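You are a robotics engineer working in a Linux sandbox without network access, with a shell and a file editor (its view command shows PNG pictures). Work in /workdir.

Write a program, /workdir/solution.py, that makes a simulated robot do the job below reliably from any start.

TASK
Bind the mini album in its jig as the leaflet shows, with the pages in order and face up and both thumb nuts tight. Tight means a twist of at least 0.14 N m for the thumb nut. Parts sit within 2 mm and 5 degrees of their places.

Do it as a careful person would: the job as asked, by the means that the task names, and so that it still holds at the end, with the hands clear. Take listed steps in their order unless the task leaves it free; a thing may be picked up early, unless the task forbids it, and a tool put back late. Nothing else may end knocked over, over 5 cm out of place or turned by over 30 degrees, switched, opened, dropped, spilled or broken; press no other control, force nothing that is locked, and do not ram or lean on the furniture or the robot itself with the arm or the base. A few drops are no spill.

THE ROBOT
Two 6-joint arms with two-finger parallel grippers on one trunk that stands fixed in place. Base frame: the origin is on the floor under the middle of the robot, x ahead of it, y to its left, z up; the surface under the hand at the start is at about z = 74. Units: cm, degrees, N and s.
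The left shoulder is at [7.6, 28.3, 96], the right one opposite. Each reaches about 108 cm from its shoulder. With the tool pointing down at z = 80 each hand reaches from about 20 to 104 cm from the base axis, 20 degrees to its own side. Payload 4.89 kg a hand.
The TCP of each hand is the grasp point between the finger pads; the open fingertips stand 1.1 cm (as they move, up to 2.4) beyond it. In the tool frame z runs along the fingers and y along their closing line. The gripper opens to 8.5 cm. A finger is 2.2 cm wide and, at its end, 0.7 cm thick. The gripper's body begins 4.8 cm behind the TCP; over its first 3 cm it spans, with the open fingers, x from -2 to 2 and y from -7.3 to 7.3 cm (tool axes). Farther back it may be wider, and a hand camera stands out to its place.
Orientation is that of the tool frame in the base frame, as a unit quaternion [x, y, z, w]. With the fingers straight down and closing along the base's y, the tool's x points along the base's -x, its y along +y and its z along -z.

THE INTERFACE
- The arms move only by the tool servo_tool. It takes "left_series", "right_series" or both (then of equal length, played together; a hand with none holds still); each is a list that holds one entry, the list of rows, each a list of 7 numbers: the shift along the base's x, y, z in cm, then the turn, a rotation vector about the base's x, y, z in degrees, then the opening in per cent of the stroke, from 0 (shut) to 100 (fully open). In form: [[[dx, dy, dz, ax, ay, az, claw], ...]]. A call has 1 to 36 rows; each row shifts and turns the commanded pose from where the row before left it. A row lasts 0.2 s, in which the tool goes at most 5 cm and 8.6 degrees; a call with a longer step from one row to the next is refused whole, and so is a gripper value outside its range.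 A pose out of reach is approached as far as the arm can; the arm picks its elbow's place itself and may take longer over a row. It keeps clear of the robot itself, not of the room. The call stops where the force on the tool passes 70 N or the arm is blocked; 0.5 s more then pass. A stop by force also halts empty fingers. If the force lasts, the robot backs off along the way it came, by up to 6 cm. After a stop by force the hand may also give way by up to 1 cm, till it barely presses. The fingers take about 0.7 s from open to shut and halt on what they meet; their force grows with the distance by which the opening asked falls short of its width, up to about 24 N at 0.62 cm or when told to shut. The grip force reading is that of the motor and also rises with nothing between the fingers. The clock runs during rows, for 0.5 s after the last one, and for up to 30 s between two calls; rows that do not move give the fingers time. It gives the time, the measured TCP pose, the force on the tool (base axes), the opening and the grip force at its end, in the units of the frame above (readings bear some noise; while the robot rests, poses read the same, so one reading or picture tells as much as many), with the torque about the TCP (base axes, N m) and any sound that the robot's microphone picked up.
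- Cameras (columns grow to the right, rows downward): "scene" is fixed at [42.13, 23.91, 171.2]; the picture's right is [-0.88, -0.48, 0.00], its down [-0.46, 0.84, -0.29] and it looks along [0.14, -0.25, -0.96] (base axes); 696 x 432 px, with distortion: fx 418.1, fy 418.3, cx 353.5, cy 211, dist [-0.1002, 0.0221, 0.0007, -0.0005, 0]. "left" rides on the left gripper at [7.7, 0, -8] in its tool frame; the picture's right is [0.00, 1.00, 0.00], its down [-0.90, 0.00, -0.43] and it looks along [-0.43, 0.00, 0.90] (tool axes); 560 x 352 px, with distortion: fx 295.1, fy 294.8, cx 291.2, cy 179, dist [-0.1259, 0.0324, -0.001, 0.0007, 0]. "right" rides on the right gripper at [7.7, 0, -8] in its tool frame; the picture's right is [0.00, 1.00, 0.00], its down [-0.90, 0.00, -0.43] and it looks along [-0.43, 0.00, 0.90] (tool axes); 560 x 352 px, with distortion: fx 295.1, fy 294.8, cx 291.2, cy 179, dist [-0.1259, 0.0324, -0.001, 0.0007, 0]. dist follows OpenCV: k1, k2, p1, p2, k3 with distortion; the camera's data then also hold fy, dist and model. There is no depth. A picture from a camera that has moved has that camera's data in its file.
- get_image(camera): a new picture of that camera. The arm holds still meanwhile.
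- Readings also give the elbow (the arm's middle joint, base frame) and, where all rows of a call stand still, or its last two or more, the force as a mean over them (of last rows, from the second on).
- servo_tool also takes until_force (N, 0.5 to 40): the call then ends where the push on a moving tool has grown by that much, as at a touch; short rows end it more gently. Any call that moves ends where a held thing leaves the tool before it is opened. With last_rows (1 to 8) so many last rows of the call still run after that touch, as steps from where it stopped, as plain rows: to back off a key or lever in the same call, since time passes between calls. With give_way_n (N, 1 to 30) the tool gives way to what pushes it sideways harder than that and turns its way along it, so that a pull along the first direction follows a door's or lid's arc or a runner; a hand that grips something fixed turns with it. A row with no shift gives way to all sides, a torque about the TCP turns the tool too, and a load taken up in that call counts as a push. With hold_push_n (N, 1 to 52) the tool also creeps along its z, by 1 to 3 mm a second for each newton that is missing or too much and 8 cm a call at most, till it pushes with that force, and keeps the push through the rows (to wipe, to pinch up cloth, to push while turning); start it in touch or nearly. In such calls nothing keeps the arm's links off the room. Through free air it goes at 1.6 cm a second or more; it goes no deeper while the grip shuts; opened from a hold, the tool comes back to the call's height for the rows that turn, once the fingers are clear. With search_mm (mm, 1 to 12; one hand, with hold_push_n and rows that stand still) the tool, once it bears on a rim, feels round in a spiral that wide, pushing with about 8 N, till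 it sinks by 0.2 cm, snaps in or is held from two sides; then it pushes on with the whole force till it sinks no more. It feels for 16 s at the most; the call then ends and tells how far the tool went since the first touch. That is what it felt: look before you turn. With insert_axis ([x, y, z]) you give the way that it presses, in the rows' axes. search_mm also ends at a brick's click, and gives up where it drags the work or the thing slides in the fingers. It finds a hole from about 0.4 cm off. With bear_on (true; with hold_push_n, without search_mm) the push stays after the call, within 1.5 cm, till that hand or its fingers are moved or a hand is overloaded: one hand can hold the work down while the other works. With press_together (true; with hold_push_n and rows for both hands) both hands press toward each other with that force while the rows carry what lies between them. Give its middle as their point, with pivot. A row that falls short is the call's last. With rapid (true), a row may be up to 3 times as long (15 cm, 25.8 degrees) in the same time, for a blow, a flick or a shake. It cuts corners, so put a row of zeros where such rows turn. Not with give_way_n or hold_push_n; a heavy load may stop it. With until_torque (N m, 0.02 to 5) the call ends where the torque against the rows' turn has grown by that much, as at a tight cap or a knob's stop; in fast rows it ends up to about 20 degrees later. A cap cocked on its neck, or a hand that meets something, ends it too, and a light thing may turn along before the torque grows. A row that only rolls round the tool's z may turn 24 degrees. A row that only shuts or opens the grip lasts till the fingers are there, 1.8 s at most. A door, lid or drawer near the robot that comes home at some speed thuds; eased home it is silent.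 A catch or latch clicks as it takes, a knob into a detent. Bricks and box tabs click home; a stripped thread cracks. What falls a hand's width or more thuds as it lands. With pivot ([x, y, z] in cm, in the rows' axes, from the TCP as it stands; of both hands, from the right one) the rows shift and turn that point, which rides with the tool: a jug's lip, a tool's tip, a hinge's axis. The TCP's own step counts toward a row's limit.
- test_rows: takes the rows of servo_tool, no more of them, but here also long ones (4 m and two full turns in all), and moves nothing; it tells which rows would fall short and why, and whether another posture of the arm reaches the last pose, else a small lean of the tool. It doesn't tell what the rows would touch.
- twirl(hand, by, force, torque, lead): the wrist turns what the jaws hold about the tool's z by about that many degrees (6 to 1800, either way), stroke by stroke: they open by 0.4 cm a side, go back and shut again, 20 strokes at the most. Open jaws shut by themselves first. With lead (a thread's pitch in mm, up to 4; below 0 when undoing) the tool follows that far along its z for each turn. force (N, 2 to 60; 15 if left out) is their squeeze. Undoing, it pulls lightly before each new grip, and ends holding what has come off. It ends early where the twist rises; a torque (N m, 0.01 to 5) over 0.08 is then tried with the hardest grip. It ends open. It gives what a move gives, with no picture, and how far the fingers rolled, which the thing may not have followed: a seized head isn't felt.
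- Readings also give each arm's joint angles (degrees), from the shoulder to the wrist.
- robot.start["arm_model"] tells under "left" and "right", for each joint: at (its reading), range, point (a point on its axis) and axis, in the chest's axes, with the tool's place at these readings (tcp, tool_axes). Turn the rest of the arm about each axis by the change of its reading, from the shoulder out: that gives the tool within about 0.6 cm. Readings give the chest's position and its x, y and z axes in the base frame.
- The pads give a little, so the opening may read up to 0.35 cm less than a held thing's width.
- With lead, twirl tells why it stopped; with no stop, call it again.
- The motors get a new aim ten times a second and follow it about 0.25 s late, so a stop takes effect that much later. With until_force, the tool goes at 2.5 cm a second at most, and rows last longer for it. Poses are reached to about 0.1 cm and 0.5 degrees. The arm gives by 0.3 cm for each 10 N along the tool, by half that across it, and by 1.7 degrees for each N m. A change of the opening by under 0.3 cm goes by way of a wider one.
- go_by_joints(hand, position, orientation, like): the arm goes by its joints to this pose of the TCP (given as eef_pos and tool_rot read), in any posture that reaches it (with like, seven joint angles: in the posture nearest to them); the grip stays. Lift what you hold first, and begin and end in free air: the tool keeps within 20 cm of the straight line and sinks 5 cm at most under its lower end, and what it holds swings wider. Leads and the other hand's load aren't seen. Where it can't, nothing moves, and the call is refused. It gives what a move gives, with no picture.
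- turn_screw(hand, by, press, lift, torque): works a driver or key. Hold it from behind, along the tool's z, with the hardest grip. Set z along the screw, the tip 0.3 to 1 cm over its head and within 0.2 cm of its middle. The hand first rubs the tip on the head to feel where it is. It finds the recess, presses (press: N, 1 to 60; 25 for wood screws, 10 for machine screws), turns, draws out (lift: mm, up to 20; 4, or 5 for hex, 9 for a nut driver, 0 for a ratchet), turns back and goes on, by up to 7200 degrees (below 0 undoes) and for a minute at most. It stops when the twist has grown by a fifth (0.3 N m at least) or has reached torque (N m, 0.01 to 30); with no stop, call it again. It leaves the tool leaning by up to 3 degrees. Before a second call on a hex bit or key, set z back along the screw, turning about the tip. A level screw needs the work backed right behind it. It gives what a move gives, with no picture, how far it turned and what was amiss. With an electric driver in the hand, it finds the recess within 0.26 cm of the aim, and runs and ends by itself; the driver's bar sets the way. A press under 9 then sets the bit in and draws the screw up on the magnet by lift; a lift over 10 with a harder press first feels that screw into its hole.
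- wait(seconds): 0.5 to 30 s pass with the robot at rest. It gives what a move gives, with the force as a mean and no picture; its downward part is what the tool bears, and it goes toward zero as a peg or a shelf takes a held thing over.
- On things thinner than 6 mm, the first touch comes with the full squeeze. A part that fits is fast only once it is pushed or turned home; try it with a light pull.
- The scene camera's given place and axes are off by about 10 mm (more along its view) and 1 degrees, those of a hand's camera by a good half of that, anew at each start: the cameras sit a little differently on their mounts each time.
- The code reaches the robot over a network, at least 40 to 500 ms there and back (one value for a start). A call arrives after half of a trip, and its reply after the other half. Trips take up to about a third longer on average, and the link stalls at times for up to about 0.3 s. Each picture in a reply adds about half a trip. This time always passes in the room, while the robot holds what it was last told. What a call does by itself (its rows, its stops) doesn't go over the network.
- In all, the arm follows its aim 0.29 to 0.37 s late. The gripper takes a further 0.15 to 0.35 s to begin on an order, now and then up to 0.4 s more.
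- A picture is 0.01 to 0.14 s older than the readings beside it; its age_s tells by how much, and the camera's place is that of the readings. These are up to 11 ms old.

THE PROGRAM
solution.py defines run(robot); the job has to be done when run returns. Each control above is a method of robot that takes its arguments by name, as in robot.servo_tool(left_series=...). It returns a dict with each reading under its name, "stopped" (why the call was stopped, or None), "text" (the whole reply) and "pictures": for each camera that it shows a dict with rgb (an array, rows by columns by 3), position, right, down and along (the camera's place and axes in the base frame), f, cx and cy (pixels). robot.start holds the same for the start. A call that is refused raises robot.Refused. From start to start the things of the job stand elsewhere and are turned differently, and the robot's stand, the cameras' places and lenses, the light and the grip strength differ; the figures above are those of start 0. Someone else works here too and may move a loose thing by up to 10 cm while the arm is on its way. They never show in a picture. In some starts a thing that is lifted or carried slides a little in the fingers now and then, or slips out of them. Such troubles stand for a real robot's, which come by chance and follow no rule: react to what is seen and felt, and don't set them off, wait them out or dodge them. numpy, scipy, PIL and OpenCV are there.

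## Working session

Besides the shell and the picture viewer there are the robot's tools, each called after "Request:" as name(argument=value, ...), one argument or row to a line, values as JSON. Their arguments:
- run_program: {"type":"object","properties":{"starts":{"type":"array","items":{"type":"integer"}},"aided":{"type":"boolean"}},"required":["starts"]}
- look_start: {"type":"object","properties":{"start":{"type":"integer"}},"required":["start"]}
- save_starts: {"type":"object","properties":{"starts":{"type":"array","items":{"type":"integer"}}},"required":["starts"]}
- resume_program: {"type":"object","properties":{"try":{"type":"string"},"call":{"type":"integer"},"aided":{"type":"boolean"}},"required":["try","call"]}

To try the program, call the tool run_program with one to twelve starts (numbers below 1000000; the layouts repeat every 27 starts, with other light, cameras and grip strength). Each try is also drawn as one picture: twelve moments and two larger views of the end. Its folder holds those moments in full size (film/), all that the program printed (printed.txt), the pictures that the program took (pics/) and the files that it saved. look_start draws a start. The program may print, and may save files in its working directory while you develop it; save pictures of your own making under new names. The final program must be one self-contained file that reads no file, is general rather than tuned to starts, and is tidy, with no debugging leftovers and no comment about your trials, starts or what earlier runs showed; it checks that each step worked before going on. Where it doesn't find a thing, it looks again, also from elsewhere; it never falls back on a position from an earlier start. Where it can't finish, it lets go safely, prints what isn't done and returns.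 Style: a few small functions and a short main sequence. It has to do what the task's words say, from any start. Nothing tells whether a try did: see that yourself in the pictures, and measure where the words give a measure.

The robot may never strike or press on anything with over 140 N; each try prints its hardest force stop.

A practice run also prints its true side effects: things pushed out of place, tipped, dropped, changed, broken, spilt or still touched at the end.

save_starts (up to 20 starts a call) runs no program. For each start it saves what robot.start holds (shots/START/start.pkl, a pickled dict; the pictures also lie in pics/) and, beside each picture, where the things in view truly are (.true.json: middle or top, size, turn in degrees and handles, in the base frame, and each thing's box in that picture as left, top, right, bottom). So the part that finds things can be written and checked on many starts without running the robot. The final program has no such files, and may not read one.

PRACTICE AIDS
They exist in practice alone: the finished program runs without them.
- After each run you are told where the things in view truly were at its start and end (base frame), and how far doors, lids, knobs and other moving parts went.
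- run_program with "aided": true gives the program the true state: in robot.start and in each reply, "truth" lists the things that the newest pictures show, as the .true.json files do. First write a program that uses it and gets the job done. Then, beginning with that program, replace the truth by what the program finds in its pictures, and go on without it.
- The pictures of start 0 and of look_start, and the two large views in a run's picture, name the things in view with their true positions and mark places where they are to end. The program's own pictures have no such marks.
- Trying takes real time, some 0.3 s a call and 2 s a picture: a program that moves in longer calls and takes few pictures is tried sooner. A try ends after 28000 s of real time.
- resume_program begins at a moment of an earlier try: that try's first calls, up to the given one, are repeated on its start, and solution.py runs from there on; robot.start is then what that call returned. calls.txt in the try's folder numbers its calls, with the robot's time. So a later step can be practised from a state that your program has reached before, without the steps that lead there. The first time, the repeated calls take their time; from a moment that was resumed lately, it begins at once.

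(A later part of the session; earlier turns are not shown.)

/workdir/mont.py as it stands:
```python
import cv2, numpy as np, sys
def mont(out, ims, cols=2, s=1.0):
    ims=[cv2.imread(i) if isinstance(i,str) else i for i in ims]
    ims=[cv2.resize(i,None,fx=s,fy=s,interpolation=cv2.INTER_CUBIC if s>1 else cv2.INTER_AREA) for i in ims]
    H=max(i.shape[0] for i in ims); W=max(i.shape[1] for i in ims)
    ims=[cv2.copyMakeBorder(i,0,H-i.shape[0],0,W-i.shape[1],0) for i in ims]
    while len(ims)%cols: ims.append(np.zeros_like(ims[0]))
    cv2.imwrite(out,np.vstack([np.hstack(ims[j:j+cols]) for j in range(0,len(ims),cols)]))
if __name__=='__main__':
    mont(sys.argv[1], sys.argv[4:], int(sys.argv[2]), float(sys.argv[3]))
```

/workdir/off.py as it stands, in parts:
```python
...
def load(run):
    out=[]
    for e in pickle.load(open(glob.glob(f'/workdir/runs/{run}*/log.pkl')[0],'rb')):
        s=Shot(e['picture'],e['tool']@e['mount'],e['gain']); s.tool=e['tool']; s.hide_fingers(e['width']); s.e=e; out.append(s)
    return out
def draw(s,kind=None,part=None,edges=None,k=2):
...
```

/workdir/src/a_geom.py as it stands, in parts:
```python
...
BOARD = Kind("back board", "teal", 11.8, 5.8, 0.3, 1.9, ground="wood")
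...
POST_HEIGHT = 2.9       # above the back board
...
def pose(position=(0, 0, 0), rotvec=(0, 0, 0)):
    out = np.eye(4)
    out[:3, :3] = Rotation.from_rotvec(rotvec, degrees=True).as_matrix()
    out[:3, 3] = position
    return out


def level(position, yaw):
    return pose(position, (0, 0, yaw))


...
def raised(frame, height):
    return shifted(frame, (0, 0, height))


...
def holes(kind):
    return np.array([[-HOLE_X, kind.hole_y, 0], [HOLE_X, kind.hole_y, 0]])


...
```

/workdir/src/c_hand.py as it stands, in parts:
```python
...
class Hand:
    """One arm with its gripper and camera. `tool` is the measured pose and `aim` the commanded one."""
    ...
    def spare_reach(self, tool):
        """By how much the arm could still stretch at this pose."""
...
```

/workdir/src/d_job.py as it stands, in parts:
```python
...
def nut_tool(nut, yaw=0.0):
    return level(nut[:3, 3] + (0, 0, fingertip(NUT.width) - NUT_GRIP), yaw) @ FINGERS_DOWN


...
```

```bash
cd /workdir && cat src/c_hand.py && cat dev.py
```

```text
# ---------------------------------------------------------------- the arms

STROKE = 8.5
PAN_AXIS, SHOULDER_Z = (6.0, 42.0), 96.0
ARM_LENGTH, WRIST_ASIDE, WRIST_OUT, TOOL_LENGTH = 81.7, 13.3, 10.0, 24.2


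class Trouble(Exception):
    """A step did not work."""


class Hand:
    """One arm with its gripper and camera. `tool` is the measured pose and `aim` the commanded one."""

    def __init__(self, robot, side):
        self.robot, self.side = robot, side
        self.sign = 1 if side == "left" else -1
        self.read(robot.start)
        self.aim, self.opening = self.tool, self.width
        self.mount, self.gain = CAMERA_MOUNT, 1.0
        given = Shot.given_pose(robot.start["pictures"][side]) @ inverse(CAMERA_MOUNT)
        self.picture_offset = self.tool[:3, 3] - given[:3, 3]

    @property
    def middle_yaw(self):
        return -15 * self.sign

    def read(self, reply):
        rotation = Rotation.from_quat(reply[self.side + "_tool_rot"])
        self.tool = pose(reply[self.side + "_eef_pos"], rotation.as_rotvec(degrees=True))
        self.width = reply[self.side + "_width"]
        self.force = np.array(reply.get(self.side + "_mean force", reply[self.side + "_force"]))
        self.stopped = reply["stopped"]
        self.text = reply["text"]
        self.reply = {k: v for k, v in reply.items() if k != "pictures"}

    def look(self):
        picture = self.robot.get_image(camera=self.side)["pictures"][self.side]
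        tool = shifted(Shot.given_pose(picture) @ inverse(CAMERA_MOUNT), self.picture_offset)
        shot = Shot(picture, tool @ self.mount, self.gain)
        shot.tool = tool
        shot.hide_fingers(self.width)
        return shot

    def spare_reach(self, tool):
        """By how much the arm could still stretch at this pose."""
        wrist = tool[:3, 3] - TOOL_LENGTH * tool[:3, 2] - (PAN_AXIS[0], self.sign * PAN_AXIS[1], SHOULDER_Z)
        pan = np.arctan2(wrist[1], wrist[0]) + self.sign * np.arcsin(min(1.0, WRIST_ASIDE / np.hypot(*wrist[:2])))
        aside = np.array([-np.sin(pan), np.cos(pan), 0])
        outward = np.cross(tool[:3, 2], aside)
        end = wrist - aside * (wrist @ aside) - WRIST_OUT * outward / np.linalg.norm(outward)
        return ARM_LENGTH - np.linalg.norm(end)

    def leaned(self, tool, point, spare=1.0):
        """The pose, leaned about a point away from the shoulder by as little as brings it within reach."""
        x, y = tool[:2, 3] - (PAN_AXIS[0], self.sign * PAN_AXIS[1])
        for angle in range(46):
            trial = turned(tool, angle * np.array([y, -x, 0]) / np.hypot(x, y), point)
            if self.spare_reach(trial) > spare:
                break
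        return trial

    def lean_and_yaw(self, tool):
        """An orientation as a lean and a yaw that lies within the range of the wrist."""
        axis = np.cross((0, 0, -1), tool[:3, 2])
        lean = axis / max(np.linalg.norm(axis), 1e-9) * tilt_of(tool)
        yaw = yaw_of(pose(rotvec=-lean) @ tool @ FINGERS_DOWN)
        return np.r_[lean, (yaw - self.middle_yaw + 180) % 360 - 180 + self.middle_yaw]

    def rows(self, start, goal, step):
        first, last = self.lean_and_yaw(start), self.lean_and_yaw(goal)
        shift = goal[:3, 3] - start[:3, 3]
        count = int(max(np.linalg.norm(shift) / step, np.linalg.norm(last - first) / 7.5)) + 1
        turns = [pose(rotvec=way[:3]) @ level((0, 0, 0), way[3]) for way in np.linspace(first, last, count + 1)]
        claw = float(np.clip(100 * self.opening / STROKE, 0, 100))
        return [[*(shift / count).tolist(), *rotvec_of(b @ inverse(a)).tolist(), claw] for a, b in zip(turns, turns[1:])]

    def send(self, rows, **guard):
        self.read(self.robot.servo_tool(**{self.side + "_series": [rows]}, **guard))

    def move(self, *goals, opening=None, step=4.0, still=0, **guard):
        """Goes through the poses, then rests for `still` rows. Tells whether nothing stopped it."""
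        self.opening = self.opening if opening is None else opening
        way = [self.aim, *goals] + [goals[-1] if goals else self.aim] * still
        rows = [row for start, goal in zip(way, way[1:]) for row in self.rows(start, goal, step)]
        for first in range(0, len(rows), 36):
            self.send(rows[first:first + 36], **guard)
            if self.stopped:
                break
        miss = inverse(way[-1]) @ self.tool
        if not self.stopped and (np.linalg.norm(miss[:3, 3]) > 1.2 or np.linalg.norm(rotvec_of(miss)) > 3):
            self.stopped = "it fell short"
            note("SHORT", self.text[-400:])
        self.aim = self.tool if self.stopped else way[-1]
        return not self.stopped

    def grip(self, opening):
        return self.move(opening=opening, still=2)

    def work_down(self, goal):
        """Lowers the hand to a pose. Where it catches, it circles under a light push until it slips on."""
        circle = [(np.cos(angle), np.sin(angle), 0) for angle in np.linspace(0, 2 * np.pi, 9)]
        for radius in (0.15, 0.25, 0.15, 0.35, 0.25):
            self.move(goal, step=0.25, until_force=4)
            left = self.tool[2, 3] - goal[2, 3]
            state("work_down %.2f" % left, self)
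            if not self.stopped or left < 0.2 or self.is_empty():
                return True
            pushing = raised(goal, left - 0.2)
            self.move(*(shifted(pushing, radius * np.array(way)) for way in circle), pushing)
        return False

    def feel_for_post(self):
        """Feels round in a small spiral under a light push until what the hand holds sinks."""
        self.send(self.rows(self.aim, self.aim, 1.0) * 3, hold_push_n=6, search_mm=3)
        self.aim = self.tool

    def roll(self, yaw, opening, **guard):
        """Sets the grip, then turns the tool about its own axis to a yaw. Tells whether nothing stopped it."""
        self.opening = opening
        angle = self.lean_and_yaw(self.aim)[3] - yaw
        count = int(abs(angle) / 23.9) + 1
        claw = 100 * opening / STROKE
        self.send([[0, 0, 0, 0, 0, 0, claw]] + [[0, 0, 0, *(self.aim[:3, 2] * angle / count).tolist(), claw]] * count, **guard)
        self.aim = self.tool if self.stopped else self.aim @ pose(rotvec=(0, 0, angle))
        return not self.stopped

    def twirl(self, angle, torque, pitch):
        """Turns a nut stroke by stroke and ends open. Tells whether the twist rose to the torque."""
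        self.read(self.robot.twirl(hand=self.side, by=angle, force=15, torque=torque, lead=pitch))
        self.aim, self.opening = self.tool, self.width
        return "rose to the torque" in (self.stopped or "")

    def is_empty(self):
        """Whether the fingers, told to squeeze, have met nothing."""
        return self.width < self.opening + 0.25 and self.opening > 0

    def home_in(self, goal, tolerance=0.05):
        """Goes on toward a pose until the readings agree with it; the joints stick by about a millimetre."""
        for _ in range(5):
            error = goal[:3, 3] - self.tool[:3, 3]
            twist = rotvec_of(goal @ inverse(self.tool))
            if np.linalg.norm(error * (1, 1, 0.5)) < tolerance and np.linalg.norm(twist) < 0.4:
                break
            self.aim = shifted(turned(self.tool, 0.25 * twist, self.tool[:3, 3]), 0.25 * error)
            if not self.move(goal, still=1):
                break
        return np.linalg.norm(goal[:3, 3] - self.tool[:3, 3]) < 0.3


# ---- development only
import pickle as _pk, time as _time, traceback as _tb
np.set_printoptions(precision=2, suppress=True, linewidth=200)
LOG = []
_look = Hand.look
def _look2(self):
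    s = _look(self)
    import sys
    LOG.append(dict(who=sys._getframe(1).f_code.co_name, side=self.side, picture=s.picture, tool=s.tool, mount=self.mount, gain=self.gain, width=self.width))
    return s
Hand.look = _look2
def P(f):
    return '[%.2f %.2f %.2f | %.1f t%.1f]' % (*f[:3, 3], yaw_of(f), tilt_of(f))
def V(f):
    return '%s %s' % (f[:3, 3], rotvec_of(f))
def state(tag, h):
    print(tag, h.tool[:3, 3], 'F', h.force, 'w', h.width, (h.stopped or '')[:90])
def save():
    _pk.dump(LOG, open('log.pkl', 'wb'))
def note(*w):
    print(*w)
    if LOG: LOG[-1].setdefault('notes', []).append(' '.join(map(str, w)))

CALLS = [0]
SNAPS = {}
class Counted:
    def __init__(self, robot): self._r = robot; self.start = robot.start; self.Refused = robot.Refused
    def __getattr__(self, name):
        f = getattr(self._r, name)
        def call(**kw):
            CALLS[0] += 1
            return f(**kw)
        return call
def mark(bench, label):
    for o in bench.overviews: o.masks = {}
    ix = {h: i for i, h in enumerate(bench.hands)}
    d = dict(hands=[{k: v for k, v in vars(h).items() if k != 'robot'} for h in bench.hands],
             board={ix[h]: b for h, b in bench.board.items()}, busy=ix.get(bench.busy),
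             stack=[k.name for k in bench.stack], seen={k.name: list(v) for k, v in bench.seen.items()},
             rest={k: v for k, v in vars(bench).items() if k not in ('robot', 'hands', 'board', 'busy', 'stack', 'seen', 'overviews')},
             over=[(o.picture, o.tool, o.camera, o.gain, o.hidden) for o in bench.overviews])
    SNAPS[CALLS[0]] = _pk.dumps(d)
    print('MARK', CALLS[0], label)
def restore(robot, run, call):
    d = _pk.loads(_pk.load(open(f'/workdir/runs/{run}/snaps.pkl', 'rb'))[call])
    CALLS[0] = call
    kinds = {k.name: k for k in (*LEAFLET_ORDER, NUT, BOARD)}
    bench = Bench.__new__(Bench); bench.robot = robot; bench.hands = []
    for v in d['hands']:
        h = Hand.__new__(Hand); vars(h).update(v); h.robot = robot; bench.hands.append(h)
    bench.board = {bench.hands[i]: b for i, b in d['board'].items()}
    bench.busy = None if d['busy'] is None else bench.hands[d['busy']]
    bench.stack = [kinds[n] for n in d['stack']]; bench.seen = {kinds[n]: v for n, v in d['seen'].items()}
    vars(bench).update(d['rest']); bench.overviews = []
    for pic, tool, cam, gain, hid in d['over']:
        o = Shot(pic, cam, gain); o.tool = tool; o.hidden = hid; bench.overviews.append(o)
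    return bench
def run(robot):
    try: main(Counted(robot))
    except Exception: print(_tb.format_exc())
    finally:
        save(); _pk.dump(SNAPS, open('snaps.pkl', 'wb'))
```

```bash
cd /workdir && cat src/d_job.py
```

```text
# ---------------------------------------------------------------- finding things

TRAVEL_Z = 83.0     # TCP height at which empty fingers pass over the posts
SPARE_REACH = 1.2
ATTEMPTS = 8


def note(*words):
    pass


class Bench:
    """What is known of the work: the jig, the stack in it and where loose parts were last seen."""

    def __init__(self, robot):
        self.robot = robot
        self.hands = [Hand(robot, "right"), Hand(robot, "left")]
        self.jig = None
        self.board = {}     # the back board's pose as each hand's camera measures it
        self.stack = []
        self.nuts_on = []
        self.seen = {kind: [] for kind in (*LEAFLET_ORDER, NUT)}
        self.overviews = []
        self.busy = None

    def use(self, hand):
        """Clears the other hand out of the way."""
        if self.busy is not hand:
            park(self.hands[self.hands[0] is hand])
        self.busy = hand

    def seat(self, hand, kind):
        """Where the next part is to lie."""
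        height = sum(part.thickness for part in self.stack) + kind.thickness
        return self.board[hand] @ pose((0, BOARD.hole_y - kind.hole_y, height))

    def post_top(self, hand):
        return self.board[hand][2, 3] + POST_HEIGHT

    def on_tip(self, hand, post):
        """The pose of a nut that just touches the tip of a post (0 or 1)."""
        return self.board[hand] @ pose(holes(BOARD)[post] + (0, 0, POST_HEIGHT + NUT.thickness))

    def on_cover(self, hand, post):
        return raised(self.on_tip(hand, post), sum(part.thickness for part in self.stack) - POST_HEIGHT)

    def is_loose(self, kind, part):
        """Whether a sighting lies on the mat's part of the table and is not something already bound."""
        ahead, aside = part[:2, 3] - self.jig[:2, 3]
        if not (-22 < ahead < 22.5 and abs(aside) < 42):
            return False
        if kind is NUT:
            return all(apart(part, done) > 3.0 for done in self.nuts_on)
        if kind is SPACER and self.stack[-1:] == [SPACER]:
            return apart(part, self.jig @ pose((0, BOARD.hole_y, 0))) > 1.5
        return True


def travel(hand, goal, opening=None):
    """Moves the empty hand to a pose, rising over the work on the way."""
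    way = [goal]
    if apart(hand.aim, goal) > 1.0 or abs(yaw_of(goal @ inverse(hand.aim))) > 10:
        ends = [raised(end, max(0.0, TRAVEL_Z - end[2, 3])) for end in (hand.aim, goal)]
        way = [end for end, low in zip(ends, (hand.aim, goal)) if low[2, 3] < TRAVEL_Z - 0.5] + way
    if not hand.move(*way, opening=opening, step=4.5, still=1):
        raise Trouble(f"the {hand.side} arm was stopped on its way: {hand.stopped}")


def park(hand):
    travel(hand, level((52, 36 * hand.sign, 97), 0) @ FINGERS_DOWN)


def view(hand, target, yaw, height, tilt=0.0):
    """A tool pose from which the hand's camera sees a point."""
    tool = level(np.add(target, (0, 0, height)), yaw) @ FINGERS_DOWN
    return hand.leaned(turned(tool, tilt * tool[:3, 1], target), target)


def scene_shot(bench):
    shot = Shot(bench.robot.get_image(camera="scene")["pictures"]["scene"])
    shot.balance_on_mat(*(((75, 0), 25) if bench.jig is None else (bench.jig[:2, 3], 15)))
    return shot


def find_jig(bench):
    """Looks with the scene camera, then with the arms drawn aside, then with each hand from above."""
    def shots():
        yield scene_shot(bench)
        for hand in bench.hands:
            park(hand)
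        yield scene_shot(bench)
        for hand in bench.hands:
            bench.use(hand)
            travel(hand, view(hand, (72, 10 * hand.sign, TABLE_Z), 0, 28), STROKE)
            shot = hand.look()
            shot.balance_on_mat((75, 0), 25)
            yield shot

    for shot in shots():
        found = match(shot, BOARD, level((75, 0, TABLE_Z + REST_HEIGHT + BOARD.thickness), 0), 35, least=0.55)
        if found:
            return found[0][1]
    raise Trouble("the jig with the back board was not found")


def measure_jig(bench, hand):
    """Views the back board from several sides; that gives its pose and the true place of the hand's camera."""
    bench.use(hand)
    own = -90 * hand.sign
    for extra in (0, 2):
        shots, boards = [], []
        for aside, yaw, height, tilt in ((12, 0, 15, 8), (-5, 0, 10, 0), (0, -0.7 * own, 8, 0), (0, 0, 8, 24),
                                         (5, 0, 7, 0), (0, own / 2, 8, -12), (0, own, 10, 22), (0, own, 7, 0)):
            centre = bench.jig[:3, 3]
            travel(hand, view(hand, centre + (0, aside * hand.sign, 0), yaw, height + extra, tilt), STROKE)
            shot = hand.look()
            if not shots:
                shot.balance_on_mat(centre, 15)
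                hand.gain = shot.gain
            found = match(shot, BOARD, level(centre, 0), 6, least=0.5)
            if found:
                shots.append(shot)
                boards.append(found[0][1])
        if len(shots) < 7:
            continue
        first = holes_first(shots[-1], BOARD, refine(shots[-1], BOARD, boards[-1], (2, 2, 1, 2, 2, 5))[0])
        boards = [board if board[:3, 0] @ first[:3, 0] > 0 else board @ level((0, 0, 0), 180) for board in boards]
        hand.mount, board, error = calibrate(shots, boards)
        note("mount", hand.side, V(inverse(CAMERA_MOUNT) @ hand.mount), P(board), round(error, 2))
        if error < 0.6:
            bench.jig = bench.board[hand] = board
            return
    raise Trouble(f"the {hand.side} camera could not measure the jig")


def sightings(bench, shot, kind):
    plane = level((*bench.jig[:2, 3], TABLE_Z + 1.4), 0)
    return [part for _, part in match(shot, kind, plane, 42, least=0.45) if bench.is_loose(kind, part)]


def overview(bench, hand, ahead, aside, height):
    bench.use(hand)
    travel(hand, view(hand, bench.jig[:3, 3] + (ahead, aside * hand.sign, 0), 0, height), STROKE)
    return hand.look()


def guesses(bench, kind):
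    """Places to look for a part: where it was last seen, then what new pictures from several places show."""
    while bench.seen[kind]:
        yield bench.seen[kind].pop(0)
    first = bench.busy or bench.hands[0]
    for place in ((-10, 14, 24), (5, 14, 20), (8, 2, 14), (8, 26, 14), (-12, 26, 14), (-14, 2, 14)):
        for hand in sorted(bench.hands, key=lambda hand: hand is not first):
            yield from sightings(bench, overview(bench, hand, *place), kind)


def survey(bench):
    """Measures the jig with both hands and notes where the loose parts lie."""
    bench.jig = find_jig(bench)
    for hand in bench.hands[::-1]:
        measure_jig(bench, hand)
        for place in ((5, 17, 20), (-11, 14, 24)):
            bench.overviews.append(overview(bench, hand, *place))
            for kind, known in bench.seen.items():
                if len(known) < (LEAFLET_ORDER + (NUT, NUT)).count(kind) or kind in (SPACER, NUT):
                    known += [part for part in sightings(bench, bench.overviews[-1], kind)
                              if part[1, 3] * hand.sign > -8 and all(apart(part, other) > 3 for other in known)]
    bench.seen[SPACER].sort(key=lambda part: -part[0, 3])
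    for kind, known in bench.seen.items():
        note(kind.name, *map(P, known))


def nearest_hand(bench, part):
    return bench.hands[int(part[1, 3] > 0)]


def grip_yaw(bench, hand, kind, part):
    """The tool's yaw that shuts the fingers across a part, with the camera on the hand's own side at the jig."""
    if kind is NUT:
        return 0.0
    return yaw_of(part) + (180 if np.sin(np.radians(yaw_of(bench.jig))) * hand.sign > 0 else 0)


def upright_spacer(bench, part):
    """A spacer is the same from both ends: take it the way round that lies nearer to the jig's."""
    return part if part[:3, 0] @ bench.jig[:3, 0] > 0 else part @ level((0, 0, 0), 180)


def close_look(bench, hand, kind, guess):
    """Measures a loose part from close by. Gives None if it is not there."""
    bench.use(hand)
    table = bench.board[hand][2, 3] - BOARD.thickness - REST_HEIGHT
    usual = table + kind.thickness + (0 if kind is NUT else REST_HEIGHT)
    for _ in range(3):
        guess = upright_spacer(bench, guess) if kind is SPACER else guess
        target = (*guess[:2, 3], usual)
        travel(hand, view(hand, target, grip_yaw(bench, hand, kind, guess), 7), min(STROKE, kind.width + 3.0))
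        shot = hand.look()
        found = [fit for fit in match(shot, kind, level(target, 0), 11, least=0.35) if bench.is_loose(kind, fit[1])]
        if not found:
            return None
        score, part = max(found, key=lambda fit: fit[0] - 0.1 * apart(fit[1], guess))
        if kind is NUT:
            part, agree = refine(shot, kind, part, (1, 1, 0.02, 0.01, 0.01, 0.01), (8, 4, 2.5))
        else:
            part, agree = measure(shot, kind, part, (0.8, 0.8, 1.4, 20, 10, 6))
        part = holes_first(shot, kind, part) if kind is PINK else upright_spacer(bench, part) if kind is SPACER else part
        if apart(part, guess) < 3.0 and (kind is NUT or part[:3, 0] @ guess[:3, 0] > 0.9):
            break
        guess = part
    if kind is not NUT and abs(part[2, 3] - usual) < 0.3 and tilt_of(part) < 3:
        part, agree = refine(shot, kind, level((*part[:2, 3], usual), yaw_of(part)), (1, 1, 0.01, 0.01, 0.01, 5), (4, 2.5))
    fit = fitness(shot, kind, [part])[0]
    note("look", kind.name, round(float(score), 2), P(part), round(agree, 2), round(float(fit), 2))
    above_table = apply(part, outline(kind)[0])[:, 2].min() > table - 0.2
    return part if agree > (0.7 if kind is SPACER else 0.5) and fit > 0.55 and above_table else None


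def find(bench, kind):
    for guess in guesses(bench, kind):
        hand = nearest_hand(bench, guess)
        part = close_look(bench, hand, kind, guess)
        if part is not None:
            return hand, part
    raise Trouble(f"no loose {kind.name} was found")


def free_spot(bench, hand, kind):
    """The nearest place to the jig where the mat was seen to be bare and the hand can point straight down."""
    room = [(x, y, 0) for x in np.linspace(-1, 1, 25) * (kind.length / 2 + 2) for y in np.linspace(-1, 1, 17) * (kind.width / 2 + 2)]
    steps = [(ahead, aside) for ahead in range(-22, 13, 2) for aside in range(-30, 31, 2)]
    for step in sorted(steps, key=lambda step: np.hypot(step[0], step[1] - 2 * hand.sign)):
        spot = level((*(bench.jig[:2, 3] + step), TABLE_Z), yaw_of(bench.jig))
        bare, taken = False, False
        for shot in bench.overviews:
            pixels = shot.project(apply(spot, room))
            bare |= shot.sees(pixels)
            taken |= shot.sees(pixels) & (shot.sample(shot.hsv[..., 0], pixels) < 170)
        if bare.all() and taken.mean() < 0.01 and hand.spare_reach(raised(spot, 10) @ FINGERS_DOWN) > 3:
            return spot
    raise Trouble("there is no free place on the mat")


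# ---------------------------------------------------------------- handling parts

DEPTH = 0.4     # of the fingertips below a flat part


def lowest_fingertip(tool, opening):
    corners = [(x, side * (opening / 2 + y), fingertip(opening)) for x in (-1.1, 1.1) for side in (-1, 1) for y in (0, 0.7)]
    return apply(tool, corners)[:, 2].min()


def span_of(kind, part):
    """A part's width as seen from above."""
    return kind.width if kind is NUT else kind.width * np.hypot(*part[:2, 1])


def plan_grip(bench, hand, kind, part):
    """The tool's pose for a flat part, leaned as little as brings both the part and its seat within reach."""
    seat, span = raised(bench.seat(hand, kind), 4.5), span_of(kind, part)
    flat = raised(level(part[:3, 3], yaw_of(part)), -abs(part[2, 1]) * kind.width / 2)
    straight = level((0, 0, 0), grip_yaw(bench, hand, kind, part) - yaw_of(part)) @ FINGERS_DOWN
    leans = sorted(((roll, pitch) for roll in range(-30, 31, 2) for pitch in range(-20, 21, 2)),
                   key=lambda lean: np.hypot(lean[0] * max(1.0, kind.width / 2.5), lean[1]))
    for roll, pitch in leans:
        grip = pose(rotvec=(roll, pitch, 0)) @ straight
        pads = apply(grip, [(0, side * span / 2, fingertip(span)) for side in (-1, 1)])
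        grip = shifted(grip, -pads.mean(0) * (1, 1, 0) - (0, 0, pads[:, 2].mean() + kind.thickness + DEPTH))
        if min(hand.spare_reach(raised(flat @ grip, 2)), hand.spare_reach(seat @ grip)) > SPARE_REACH:
            note("lean", roll, pitch)
            return flat @ grip
    raise Trouble(f"the {kind.name} is out of reach")


def pick(hand, kind, part, tool):
    """Comes down on a part along the fingers, grips it and lifts it clear; gives its pose in the tool's frame."""
    span = span_of(kind, part)
    above = tool @ pose((0, 0, -kind.thickness - DEPTH - 1.0))
    travel(hand, above, span + 1.3)
    hand.home_in(above, 0.15)
    state("above %s" % (hand.tool[:3, 3] - above[:3, 3]), hand)
    if not hand.move(tool, step=0.5, until_force=3):
        state("touch", hand)
        hand.move(raised(hand.aim, max(0.0, fingertip(span) - fingertip(span + 1.3) - 0.08)))
    hand.grip(span - 0.8)
    state("grip", hand)
    held = inverse(hand.tool) @ part
    hand.move(raised(hand.aim, 1.5), step=1.0)
    if hand.is_empty() or hand.width > span + 0.5:
        raise Trouble(f"the grip on the {kind.name} failed")
    return held


def carry(hand, kind, goal):
    """Takes the held part to a pose above the posts, staying low until it comes near them."""
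    start = hand.aim
    share = max(0.0, 1 - (kind.length / 2 + HOLE_X + 2.5) / max(apart(start, goal), 0.1))
    climb = shifted(start, np.r_[share * (goal - start)[:2, 3], max(0.0, goal[2, 3] - start[2, 3])])
    hand.move(hand.leaned(climb, climb[:3, 3]), goal, step=3.0, still=1)
    state("carried", hand)
    if hand.stopped:
        raise Trouble(f"the {kind.name} did not reach the posts: {hand.stopped}")


def in_hand(hand, kind, held):
    """Measures where the held part sits in the tool's frame; the pads keep it midway between them."""
    if hand.is_empty():
        raise Trouble(f"the {kind.name} has left the fingers")
    squared = turned(held, (0, 0, -((yaw_of(held) + 90) % 180 - 90)), held[:3, 3])
    shot = hand.look()
    slack = (0.5, 0.5, 0.1, 0.01, 0.01, 0.01) if kind is NUT else (0.7, 0.2, 0.5, 1.5 * kind.width, 10, 1.5)
    part, agree = measure(shot, kind, shot.tool @ shifted(squared, (0, -held[1, 3], 0)), slack)
    note("held", V(inverse(shot.tool @ held) @ part), round(agree, 2), (inverse(shot.tool) @ part)[:3, 3], hand.width)
    if agree < 0.45:
        raise Trouble(f"the {kind.name} sits badly between the fingers")
    return inverse(shot.tool) @ part


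def let_go(hand):
    hand.grip(min(STROKE, hand.width + 1.0))
    hand.move(raised(hand.aim, 3.5), step=1.5)


def lay_down(bench, hand, kind):
    """Sets what the hand holds down on the mat and notes where it is."""
    spot = free_spot(bench, hand, kind)
    tool = shifted(hand.aim, (*(spot - hand.aim)[:2, 3], 0))
    travel(hand, raised(tool, TABLE_Z + 2.0 - lowest_fingertip(tool, hand.width)))
    hand.move(raised(hand.aim, -2.5), step=0.5, until_force=2.5)
    state("laid", hand)
    let_go(hand)
    bench.seen[kind].insert(0, spot)


# ---------------------------------------------------------------- pages, spacers and cover

def thread(bench, hand, kind, held):
    """Carries the held part over the posts, lowers it along them and lets go just above its seat."""
    seat = bench.seat(hand, kind)
    entry = raised(seat, bench.post_top(hand) + kind.thickness - seat[2, 3])
    hover = entry @ inverse(held)
    carry(hand, kind, raised(hover, 0.7 + max(0.0, bench.post_top(hand) - lowest_fingertip(hover, kind.width))))
    held = in_hand(hand, kind, held)
    start = hand.leaned(raised(entry, 0.3) @ inverse(held), apply(entry, (0, kind.hole_y, 0.3)), 0.6)
    seated = raised(start, seat[2, 3] - entry[2, 3] - 0.3)
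    obstacle = seat[2, 3] - kind.thickness + (bench.stack[-1].picture_height if bench.stack else 0)
    gap = max(0.1, obstacle + 0.15 - lowest_fingertip(seated, kind.width + 0.5))
    note("gap", round(gap, 2), round(tilt_of(start), 1), round(hand.spare_reach(start), 1))
    if tilt_of(start) > 28 or tilt_of(start @ held) > 6 or gap > entry[2, 3] - seat[2, 3] - 0.35:
        raise Trouble(f"the {kind.name} cannot be threaded in this grip")
    hand.move(start, step=1.0, still=1)
    hand.home_in(start)
    if not hand.work_down(raised(seated, gap)):
        raise Trouble(f"the {kind.name} caught on the posts")
    let_go(hand)


def on_posts(bench, hand, kind, part):
    """Whether both holes of a part are at the posts."""
    posts = apply(bench.board[hand], holes(BOARD))
    return np.linalg.norm((apply(part, holes(kind)) - posts)[:, :2], axis=1).max() < 0.5


def press_down(bench, hand, kind):
    """Pushes a part that hangs on the posts home, with the shut fingertips midway between them."""
    tips = bench.seat(hand, kind) @ pose((0, kind.hole_y, 0))
    tool = level(tips[:3, 3], yaw_of(tips) + 90) @ FINGERS_DOWN @ pose((0, 0, -fingertip(0)))
    tool = hand.leaned(raised(tool, 4.0), tips[:3, 3] + (0, 0, 4.0))
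    travel(hand, tool, 0.0)
    hand.work_down(raised(tool, tips[2, 3] + 0.1 - lowest_fingertip(tool, 0)))
    hand.move(tool, step=1.5)


def look_at_stack(bench, hand, kind):
    """The pose of the part if it is on both posts, or else None."""
    seat = bench.seat(hand, kind)
    travel(hand, view(hand, seat[:3, 3], grip_yaw(bench, hand, kind, seat), 7, 10), min(STROKE, kind.width + 3.0))
    shot = hand.look()
    part, agree = refine(shot, kind, seat, (0.05, 0.05, 0.5, 5, 5, 1), (8, 4, 2.5))
    if agree < 0.65:
        part, agree = measure(shot, kind, raised(seat, 0.8), (0.3, 0.3, 1.0, 15, 6, 2))
    fit = fitness(shot, kind, [part])[0]
    note("stack", V(inverse(seat) @ part), round(agree, 2), round(float(fit), 2))
    return part if agree > 0.45 and fit > 0.55 and on_posts(bench, hand, kind, part) else None


def settle(bench, hand, kind):
    """Tells whether the part now lies flat on the stack, after pressing it down where it hangs on the posts."""
    for _ in range(3):
        part = look_at_stack(bench, hand, kind)
        if part is None:
            return False
        if apply(part, holes(kind))[:, 2].max() < bench.seat(hand, kind)[2, 3] + 0.38:
            return True
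        press_down(bench, hand, kind)
    raise Trouble(f"the {kind.name} does not slide down the posts")


def add_to_stack(bench, kind):
    for _ in range(ATTEMPTS):
        hand, part = find(bench, kind)
        try:
            if not on_posts(bench, hand, kind, part):
                thread(bench, hand, kind, pick(hand, kind, part, plan_grip(bench, hand, kind, part)))
        except Trouble as trouble:
            note("TROUBLE", trouble)
            if hand.is_empty():
                let_go(hand)
            else:
                lay_down(bench, hand, kind)
                continue
        if settle(bench, hand, kind):
            bench.stack.append(kind)
            return
        bench.seen[kind] = sorted(sightings(bench, overview(bench, hand, -5, 10, 20), kind), key=lambda seen: apart(seen, bench.jig))
    raise Trouble(f"the {kind.name} did not get onto the posts")


# ---------------------------------------------------------------- thumb nuts

NUT_GRIP = 1.0      # depth of the fingertips below the nut's top
NUT_PITCH = 1.0     # mm
NUT_TORQUE = 0.2    # N m
NUT_OPEN, NUT_LIGHT = NUT.width + 0.9, NUT.width - 0.35


def nut_tool(nut, yaw=0.0):
    return level(nut[:3, 3] + (0, 0, fingertip(NUT.width) - NUT_GRIP), yaw) @ FINGERS_DOWN


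def set_on_post(bench, hand, post, held):
    """Carries the held nut over a post and lowers it until the post's tip is in its hole."""
    on_tip = bench.on_tip(hand, post)
    carry(hand, NUT, raised(nut_tool(on_tip), 0.8))
    for _ in range(3):
        held = in_hand(hand, NUT, held)
        start = shifted(nut_tool(on_tip), on_tip[:3, 3] + (0, 0, 0.3) - apply(nut_tool(on_tip), held[:3, 3]))
        hand.move(start, step=1.0, still=1)
        hand.home_in(start)
        hand.move(raised(start, -1.2), step=0.2, until_force=3)
        state("touch %.2f" % (hand.tool[2, 3] - start[2, 3] + 0.3), hand)
        if hand.tool[2, 3] > start[2, 3] - 0.6 and not hand.is_empty():
            hand.feel_for_post()
        sunk = start[2, 3] - 0.3 - hand.tool[2, 3]
        state("sunk %.2f" % sunk, hand)
        if 0.22 < sunk < 0.75 and not hand.is_empty():
            return
        hand.move(raised(start, 0.6), still=1)
    raise Trouble("the thumb nut does not go onto its post")


def run_down(bench, hand, post):
    """Spins the nut down its thread in long strokes with a light grip, until it begins to bear."""
    first, last = hand.middle_yaw + 143, hand.middle_yaw - 143
    hand.move(shifted(hand.aim, (*(bench.on_tip(hand, post) - hand.aim)[:2, 3], 0)))
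    for stroke in range(10):
        free = hand.roll(last, NUT_LIGHT, until_torque=0.08)
        state("stroke %d yaw %.0f T %s t %.0f" % (stroke, hand.lean_and_yaw(hand.tool)[3], hand.reply[hand.side + "_wrist_torque"], hand.reply["t"]), hand)
        if not free:
            return
        hand.roll(first, NUT_OPEN)
        if stroke == 0:
            tool = nut_tool(bench.on_cover(hand, post), first)
            hand.move(tool, step=0.5, still=1)
            hand.home_in(tool, 0.08)


def tighten(hand):
    for _ in range(4):
        done = hand.twirl(900, NUT_TORQUE, NUT_PITCH)
        state("twirl %s t %.0f" % (hand.reply["fingers rolled"], hand.reply["t"]), hand)
        if done:
            return True
    return False


def nut_gap(bench, hand, post):
    """How far the nut on a post stands above the cover, or None if no nut is seen there."""
    seat = bench.on_cover(hand, post)
    hand.move(raised(hand.aim, 2.5), opening=NUT.width + 3, step=1.5)
    travel(hand, view(hand, seat[:3, 3], 0, 4))
    nut, agree = refine(hand.look(), NUT, seat, (0.05, 0.05, 0.6, 0.01, 0.01, 0.01))
    note("nut", V(inverse(seat) @ nut), round(agree, 2))
    return nut[2, 3] - seat[2, 3] if agree > 0.45 else None
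```

```bash
cd /workdir && cat exp2.py exp4.py off.py; ls runs; ls runs/019_start26; tail -30 runs/019_start26/printed.txt
```

```text
def main(robot):
    if RESUME: bench = restore(robot, *RESUME)
    else:
        bench = Bench(robot)
        survey(bench)
    for kind in LEAFLET_ORDER[len(bench.stack):]:
        mark(bench, kind.name)
        add_to_stack(bench, kind)
    mark(bench, 'nuts')
    hand, nut = find(bench, NUT)
    held = pick(hand, NUT, nut, nut_tool(nut[:3, 3], 0))
    post = apply(bench.board[hand], holes(BOARD))[int(hand.sign < 0)] + (0, 0, POST_HEIGHT)
    carry(hand, NUT, nut_tool(post + (0, 0, 2.2), 0))
    bench.held = in_hand(hand, NUT, held); bench.post = post
    mark(bench, 'over post')

def main(robot):
    bench = restore(robot, *RESUME)
    hand = bench.busy
    set_on_post(bench, hand, 1, bench.held)
    run_down(bench, hand, 1)
    print(tighten(hand), nut_gap(bench, hand, 1))
    bench.nuts_on.append(bench.on_cover(hand, 1))
    mark(bench, 'one')
    # breakaway test
    tool = nut_tool(bench.on_cover(hand, 1), 0)
    travel(hand, tool, NUT_OPEN); hand.home_in(tool); hand.grip(0)
    for k in range(7):
        hand.move(hand.aim @ pose(rotvec=(0, 0, 1.0)), still=1)
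        print('test', round(hand.lean_and_yaw(hand.tool)[3], 2), hand.reply['right_wrist_torque'], hand.width, [l for l in hand.text.split('\n') if 'sound' in l])
        if abs(hand.reply['right_wrist_torque'][2]) > 0.17: break
    let_go(hand)
import pickle,glob,sys,time
for _f in sorted(glob.glob('/workdir/src/*.py')): exec(open(_f).read())
from mont import mont
np.set_printoptions(precision=2,suppress=True,linewidth=190)
def P(f): return '[%.2f %.2f %.2f | %.1f t%.1f]' % (*f[:3, 3], yaw_of(f), tilt_of(f))
def V(f): return '%s %s' % (f[:3, 3], rotvec_of(f))
def load(run):
    out=[]
    for e in pickle.load(open(glob.glob(f'/workdir/runs/{run}*/log.pkl')[0],'rb')):
        s=Shot(e['picture'],e['tool']@e['mount'],e['gain']); s.tool=e['tool']; s.hide_fingers(e['width']); s.e=e; out.append(s)
    return out
def draw(s,kind=None,part=None,edges=None,k=2):
    im=cv2.resize(s.picture['rgb'][...,::-1],None,fx=k,fy=k,interpolation=cv2.INTER_CUBIC)
    for c in cv2.findContours(cv2.resize(s.hidden,None,fx=k,fy=k),cv2.RETR_EXTERNAL,cv2.CHAIN_APPROX_SIMPLE)[0]: cv2.polylines(im,[c],True,(255,0,255),1)
    if part is not None:
        for u in s.project(apply(part,outline(kind)[0])): cv2.circle(im,tuple(np.round((u+.5)*k-.5).astype(int).tolist()),1,(0,255,0),-1)
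    if edges is not None:
        for u in edges[1]: cv2.circle(im,tuple(np.round((u+.5)*k-.5).astype(int).tolist()),1,(0,0,255),-1)
    return im
003_start0
004_start0
005_start0
006_start0
006_start23
007_start0
007_start26
008_start0
009_start0
010_start26
011_start0
011_start26
012_start8
013_start0
014_start26
015_start26
016_start26
017_start26
018_start26
019_start26
calls.txt
film
film.png
log.pkl
pics
printed.txt
snaps.pkl
solution.py
carried [87.9  -0.74 81.96] F [-0.4 -0.2 -0.3] w 2.15 
held [ 0.03 -0.01 -0.03] [ 0.  0. -0.] 0.93 [-0.01 -0.01  1.41] 2.15
touch -0.44 [87.92 -0.82 80.72] F [ 0.4 -1.2  0.2] w 2.15 stopped in row 7 (right hand): the force on the tool changed by as much as was asked; the 
sunk 0.44 [87.92 -0.82 80.72] F [ 0.4 -1.2  0.2] w 2.15 stopped in row 7 (right hand): the force on the tool changed by as much as was asked; the 
stroke 0 yaw -128 T [0.0, 0.03, 0.0] t 360 [88.03 -0.81 80.68] F [-1.3 -0.5  0. ] w 2.15 
stroke 1 yaw -128 T [0.01, -0.03, 0.01] t 368 [88.09 -0.84 80.14] F [0.4 0.5 0.4] w 2.17 
stroke 2 yaw -128 T [0.0, -0.04, -0.01] t 376 [88.07 -0.83 80.14] F [0.8 0.4 0. ] w 2.17 
stroke 3 yaw -128 T [-0.03, -0.02, -0.03] t 383 [88.04 -0.83 80.13] F [0.  0.6 1. ] w 2.18 
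stroke 4 yaw -128 T [0.01, -0.03, -0.01] t 391 [88.07 -0.81 80.18] F [ 0.4  0.5 -0.2] w 2.19 
stroke 5 yaw -128 T [0.0, -0.01, 0.05] t 398 [88.09 -0.81 80.08] F [-0.9  0.2  0. ] w 2.16 
stroke 6 yaw -128 T [-0.03, 0.03, 0.02] t 406 [88.07 -0.81 80.11] F [-0.9 -0.9 -0.3] w 2.16 
stroke 7 yaw -128 T [0.02, 0.0, 0.07] t 413 [88.07 -0.81 80.19] F [ 0.2  1.1 -0.6] w 2.15 
stroke 8 yaw 115 T [0.01, 0.02, -0.11] t 419 [88.06 -0.77 80.14] F [-1.1 -0.2 -0.1] w 2.11 stopped in row 4 (right hand): the torque grew by the amount asked; the commanded pose is 
twirl 8.0 t 432 [88.05 -0.79 80.15] F [-0.25 -0.07 -0.02] w 3.25 the twist at the wrist rose to the torque asked for
nut [-0.01 -0.02 -0.07] [ 0. -0.  0.] 0.92
True -0.0671777893747958
MARK 252 one
test -0.69 [-0.09, 0.02, 0.13] 2.18 []
test -1.49 [-0.03, 0.05, 0.18] 2.18 []
```

View /workdir/start0/pics/000_scene.png

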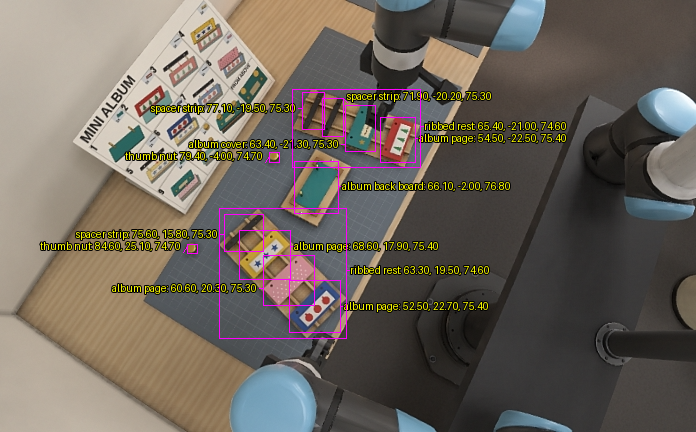

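```bash
cd /workdir && python3 -c "
import pickle,numpy as np
T=pickle.load(open('truth.pkl','rb'))
print(type(T), list(T)[:5])
t=T[0]
print(t if not isinstance(t,dict) else {k:v for k,v in list(t.items())[:30]})
" | cut -c1-3000
```

```text
<class 'dict'> [0, 1, 2, 3, 4]
{'blue': [{'name': 'album page', 'centre': [52.5, 22.7, 75.4], 'size': [11.2, 5.2, 0.5], 'yaw': -106.0, 'tilt': 0, 'foot_top_z': [75.2, 75.7]}], 'pink': [{'name': 'album page', 'centre': [60.6, 20.3, 75.3], 'size': [11.2, 5.2, 0.2], 'yaw': -106.0, 'tilt': 0, 'foot_top_z': [75.2, 75.4], 'box': [582, 60, 589, 75]}], 'yellow': [{'name': 'album page', 'centre': [68.6, 17.9, 75.4], 'size': [11.2, 5.2, 0.5], 'yaw': -106.0, 'tilt': 0, 'foot_top_z': [75.2, 75.7], 'box': [542, 95, 591, 152]}], 'red': [{'name': 'album page', 'centre': [54.5, -22.5, 75.4], 'size': [11.2, 5.2, 0.5], 'yaw': -83.0, 'tilt': 0, 'foot_top_z': [75.2, 75.7], 'box': [233, -19, 343, 22]}], 'cover': [{'name': 'album cover', 'centre': [63.4, -21.3, 75.3], 'size': [11.8, 5.8, 0.3], 'yaw': -83.0, 'tilt': 0, 'foot_top_z': [75.2, 75.5], 'box': [242, 42, 350, 106]}], 'back': [{'name': 'album back board', 'centre': [66.1, -2.0, 76.8], 'size': [11.8, 5.8, 3.2], 'yaw': -90.0, 'tilt': 0, 'foot_top_z': [75.2, 78.4], 'box': [404, 76, 505, 127]}], 'spacer': [{'name': 'spacer strip', 'centre': [75.6, 15.8, 75.3], 'size': [11.2, 1.5, 0.2], 'yaw': -106.0, 'tilt': 0, 'foot_top_z': [75.2, 75.4], 'box': [521, 158, 583, 189]}, {'name': 'spacer strip', 'centre': [71.9, -20.2, 75.3], 'size': [11.2, 1.5, 0.2], 'yaw': -83.0, 'tilt': 0, 'foot_top_z': [75.2, 75.4], 'box': [260, 133, 349, 154]}, {'name': 'spacer strip', 'centre': [77.1, -19.5, 75.3], 'size': [11.2, 1.5, 0.2], 'yaw': -83.0, 'tilt': 0, 'foot_top_z': [75.2, 75.4], 'box': [266, 171, 351, 190]}], 'nut': [{'name':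 'thumb nut', 'centre': [84.6, 25.1, 74.7], 'size': [2.2, 2.2, 1.4], 'yaw': 131.0, 'tilt': 0, 'foot_top_z': [74.0, 75.4], 'box': [569, 215, 588, 231]}, {'name': 'thumb nut', 'centre': [79.4, -4.0, 74.7], 'size': [2.2, 2.2, 1.4], 'yaw': -101.0, 'tilt': 0, 'foot_top_z': [74.0, 75.4], 'box': [408, 186, 426, 204]}], 'rest': [{'name': 'ribbed rest', 'centre': [65.4, -21.0, 74.6], 'size': [12.4, 30.0, 1.2], 'yaw': -83.0, 'tilt': 0, 'foot_top_z': [74.0, 75.2], 'box': [227, -18, 354, 203]}, {'name': 'ribbed rest', 'centre': [63.3, 19.5, 74.6], 'size': [12.4, 30.0, 1.2], 'yaw': -106.0, 'tilt': 0, 'foot_top_z': [74.0, 75.2], 'box': [502, 36, 591, 196]}]}
```

```bash
cd /workdir && cat > t_reach.py <<'E'
from off import *
T=pickle.load(open('truth.pkl','rb'))
class R: pass
def mk(side):
    h=Hand.__new__(Hand); h.side=side; h.sign=1 if side=='left' else -1; return h
H=[mk('right'),mk('left')]
for s in range(27):
    t=T[s]; b=t['back'][0]; board=level((*b['centre'][:2],75.5),b['yaw'])
    out='%2d jig %5.1f %5.1f |'%(s,*b['centre'][:2])
    for p in (0,1):
        tip=board@pose(holes(BOARD)[p]+(0,0,POST_HEIGHT+1.4))
        out+=' p%d(y%5.1f) R%5.1f L%5.1f'%(p,tip[1,3],*[min(h.spare_reach(raised(nut_tool(tip),d)) for d in (0.8,-1)) for h in H])
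    out+=' |'
    for n in t['nut']:
        nut=level((*n['centre'][:2],75.4),0)
        out+='  (%5.1f %5.1f) R%5.1f L%5.1f'%(*n['centre'][:2],*[min(h.spare_reach(raised(nut_tool(nut),d)) for d in (0,3)) for h in H])
    print(out)
E
python3 t_reach.py
```

```text
 0 jig  66.1  -2.0 | p0(y  1.8) R 16.2 L 18.2 p1(y -5.8) R 20.3 L 13.8 |  ( 84.6  25.1) R-11.1 L 12.0  ( 79.4  -4.0) R  9.7 L  5.7
 1 jig  81.1   3.0 | p0(y  6.8) R  0.9 L  7.4 p1(y -0.8) R  4.7 L  3.9 |  ( 98.6   4.9) R-11.6 L -7.5  ( 65.8  -7.3) R 23.3 L 14.9
 2 jig  76.1  -2.0 | p0(y  1.8) R  7.8 L  9.6 p1(y -5.8) R 11.5 L  5.6 |  ( 82.8  12.6) R -2.0 L 10.1  ( 87.0   4.5) R -1.1 L  3.0
 3 jig  76.1  -2.0 | p0(y  1.8) R  7.8 L  9.6 p1(y -5.8) R 11.5 L  5.6 |  ( 82.0  10.4) R -0.0 L 10.0  ( 82.1 -14.4) R 11.4 L -2.5
 4 jig  71.1   3.0 | p0(y  6.8) R  9.2 L 16.4 p1(y -0.8) R 13.4 L 12.6 |  ( 80.3   4.8) R  4.5 L  9.2  ( 87.6   1.8) R -0.3 L  1.3
 5 jig  81.1  -2.0 | p0(y  1.8) R  3.5 L  5.2 p1(y -5.8) R  7.0 L  1.4 |  ( 76.7 -15.6) R 16.9 L  1.1  ( 94.9  -0.2) R -6.0 L -6.2
 6 jig  81.1   3.0 | p0(y  6.8) R  0.9 L  7.4 p1(y -0.8) R  4.7 L  3.9 |  ( 99.2  19.3) R-19.4 L -3.7  ( 90.2   8.7) R -6.0 L  1.7
 7 jig  76.1   8.0 | p0(y 11.8) R  2.2 L 14.0 p1(y  4.2) R  6.5 L 10.7 |  ( 94.5   0.7) R -6.0 L -5.4  ( 92.6  19.4) R-14.0 L  2.8
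 8 jig  76.1  -2.0 | p0(y  1.8) R  7.8 L  9.6 p1(y -5.8) R 11.5 L  5.6 |  ( 58.1 -12.2) R 32.5 L 17.2  ( 68.6  12.2) R  9.5 L 23.1
 9 jig  71.1   3.0 | p0(y  6.8) R  9.2 L 16.4 p1(y -0.8) R 13.4 L 12.6 |  ( 53.8  25.6) R  9.5 L 42.1  ( 57.6  -8.8) R 31.2 L 20.0
10 jig  76.1   3.0 | p0(y  6.8) R  5.1 L 11.9 p1(y -0.8) R  9.1 L  8.3 |  ( 92.9   7.4) R -7.7 L -1.3  ( 62.5  -0.6) R 22.4 L 21.7
11 jig  81.1  -2.0 | p0(y  1.8) R  3.5 L  5.2 p1(y -5.8) R  7.0 L  1.4 |  ( 66.1  -7.1) R 22.9 L 14.8  ( 91.9   0.0) R -3.4 L -3.4
12 jig  76.1   3.0 | p0(y  6.8) R  5.1 L 11.9 p1(y -0.8) R  9.1 L  8.3 |  ( 89.7   8.5) R -5.5 L  2.1  ( 64.1   3.5) R 18.6 L 22.7
13 jig  76.1  -2.0 | p0(y  1.8) R  7.8 L  9.6 p1(y -5.8) R 11.5 L  5.6 |  ( 87.7  -0.8) R  0.8 L  0.0  ( 90.9   6.2) R -5.4 L  0.1
14 jig  81.1   3.0 | p0(y  6.8) R  0.9 L  7.4 p1(y -0.8) R  4.7 L  3.9 |  ( 99.6   7.1) R-13.5 L -7.7  ( 62.3  -3.2) R 24.1 L 20.2Traceback (most recent call last):
  File "/workdir/t_reach.py", line 8, in <module>
    t=T[s]; b=t['back'][0]; board=level((*b['centre'][:2],75.5),b['yaw'])
              ~~~~~~~~~^^^
IndexError: list index out of range
```

```bash
cd /workdir && sed -i "s/t=T\[s\]; b=t\['back'\]\[0\];/t=T[s] if T[s]['back'] else T.get(s+27,T[s])\n    if not t['back']: print(s,[n['centre'] for n in t['nut']]); continue\n    b=t['back'][0];/" t_reach.py && python3 t_reach.py | tail -12
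```

```text
15 [[79.8, 10.8, 74.7], [68.2, -2.4, 74.7]]
16 [[73.4, -5.7, 74.7], [95.7, 6.0, 74.7]]
17 jig  76.1  -2.0 | p0(y  1.8) R  7.8 L  9.6 p1(y -5.8) R 11.5 L  5.6 |  ( 90.1   1.0) R -2.2 L -1.3  ( 58.0 -20.0) R 36.1 L 11.4
18 jig  86.1  -2.0 | p0(y  1.8) R -0.9 L  0.7 p1(y -5.8) R  2.4 L -2.9 |  ( 75.3 -10.2) R 16.1 L  5.5  ( 96.1  -2.2) R -6.3 L -8.1
19 jig  81.1  -2.0 | p0(y  1.8) R  3.5 L  5.2 p1(y -5.8) R  7.0 L  1.4 |  ( 82.1 -14.8) R 11.5 L -2.7  ( 68.4 -13.9) R 24.0 L  8.6
20 jig  71.1   3.0 | p0(y  6.8) R  9.2 L 16.4 p1(y -0.8) R 13.4 L 12.6 |  ( 89.4   6.2) R -4.1 L  1.5  ( 60.6   4.3) R 20.8 L 26.1
21 jig  76.1  -2.0 | p0(y  1.8) R  7.8 L  9.6 p1(y -5.8) R 11.5 L  5.6 |  ( 92.0  -5.4) R -1.2 L -6.0  ( 88.8   5.6) R -3.3 L  1.8
22 jig  81.1   3.0 | p0(y  6.8) R  0.9 L  7.4 p1(y -0.8) R  4.7 L  3.9 |  ( 71.2  13.5) R  6.7 L 21.3  ( 92.8   3.7) R -5.9 L -2.6
23 [[69.7, 9.8, 74.7], [78.5, -7.0, 74.7]]
24 jig  81.1   3.0 | p0(y  6.8) R  0.9 L  7.4 p1(y -0.8) R  4.7 L  3.9 |  ( 71.2  -7.3) R 18.5 L 10.6  ( 99.6  -7.9) R -7.4 L-13.9
25 jig  66.1  -2.0 | p0(y  1.8) R 16.2 L 18.2 p1(y -5.8) R 20.3 L 13.8 |  ( 76.6  -9.1) R 14.5 L  5.2  ( 58.2   8.1) R 20.1 L 30.3
26 jig  86.1   3.0 | p0(y  6.8) R -3.4 L  2.8 p1(y -0.8) R  0.3 L -0.5 |  ( 76.3  -5.3) R 13.1 L  7.6  ( 71.2  -0.6) R 15.1 L 14.5
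```

```bash
cd /workdir && cat > t1.py <<'E'
from off import *
S=load('015_start26')+load('019_start26')
for i,s in enumerate(S): print(i,s.e['who'],s.e.get('notes',[''])[0][:60])
ims=[draw(s,k=2) for s in S[-5:]]
cv2.imwrite('my/nuts_again.png',np.vstack([np.hstack(ims[1:3]),np.hstack(ims[3:5])])[::1,::1])
E
python3 t1.py | tail -7
```

```text
15 close_look look cover 0.91 [89.12 -23.06 75.44 | -90.6 t0.0] 1.0 0.92
16 in_hand held [ 0.01 -0.1   0.02] [-0.05  0.29  0.57] 0.94 [-0.01 -0.
17 look_at_stack stack [0.01 0.03 0.15] [-0.33  0.41 -0.01] 0.86 0.9
18 close_look look thumb nut 0.94 [76.24 -5.37 75.34 | 0.0 t0.0] 0.92 1.0
19 in_hand held [ 0.01  0.07 -0.03] [-0.    0.   -0.34] 0.71 [ 0.02 -0.
20 in_hand held [ 0.03 -0.01 -0.03] [ 0.  0. -0.] 0.93 [-0.01 -0.01  1.
21 nut_gap nut [-0.01 -0.02 -0.07] [ 0. -0.  0.] 0.92
```

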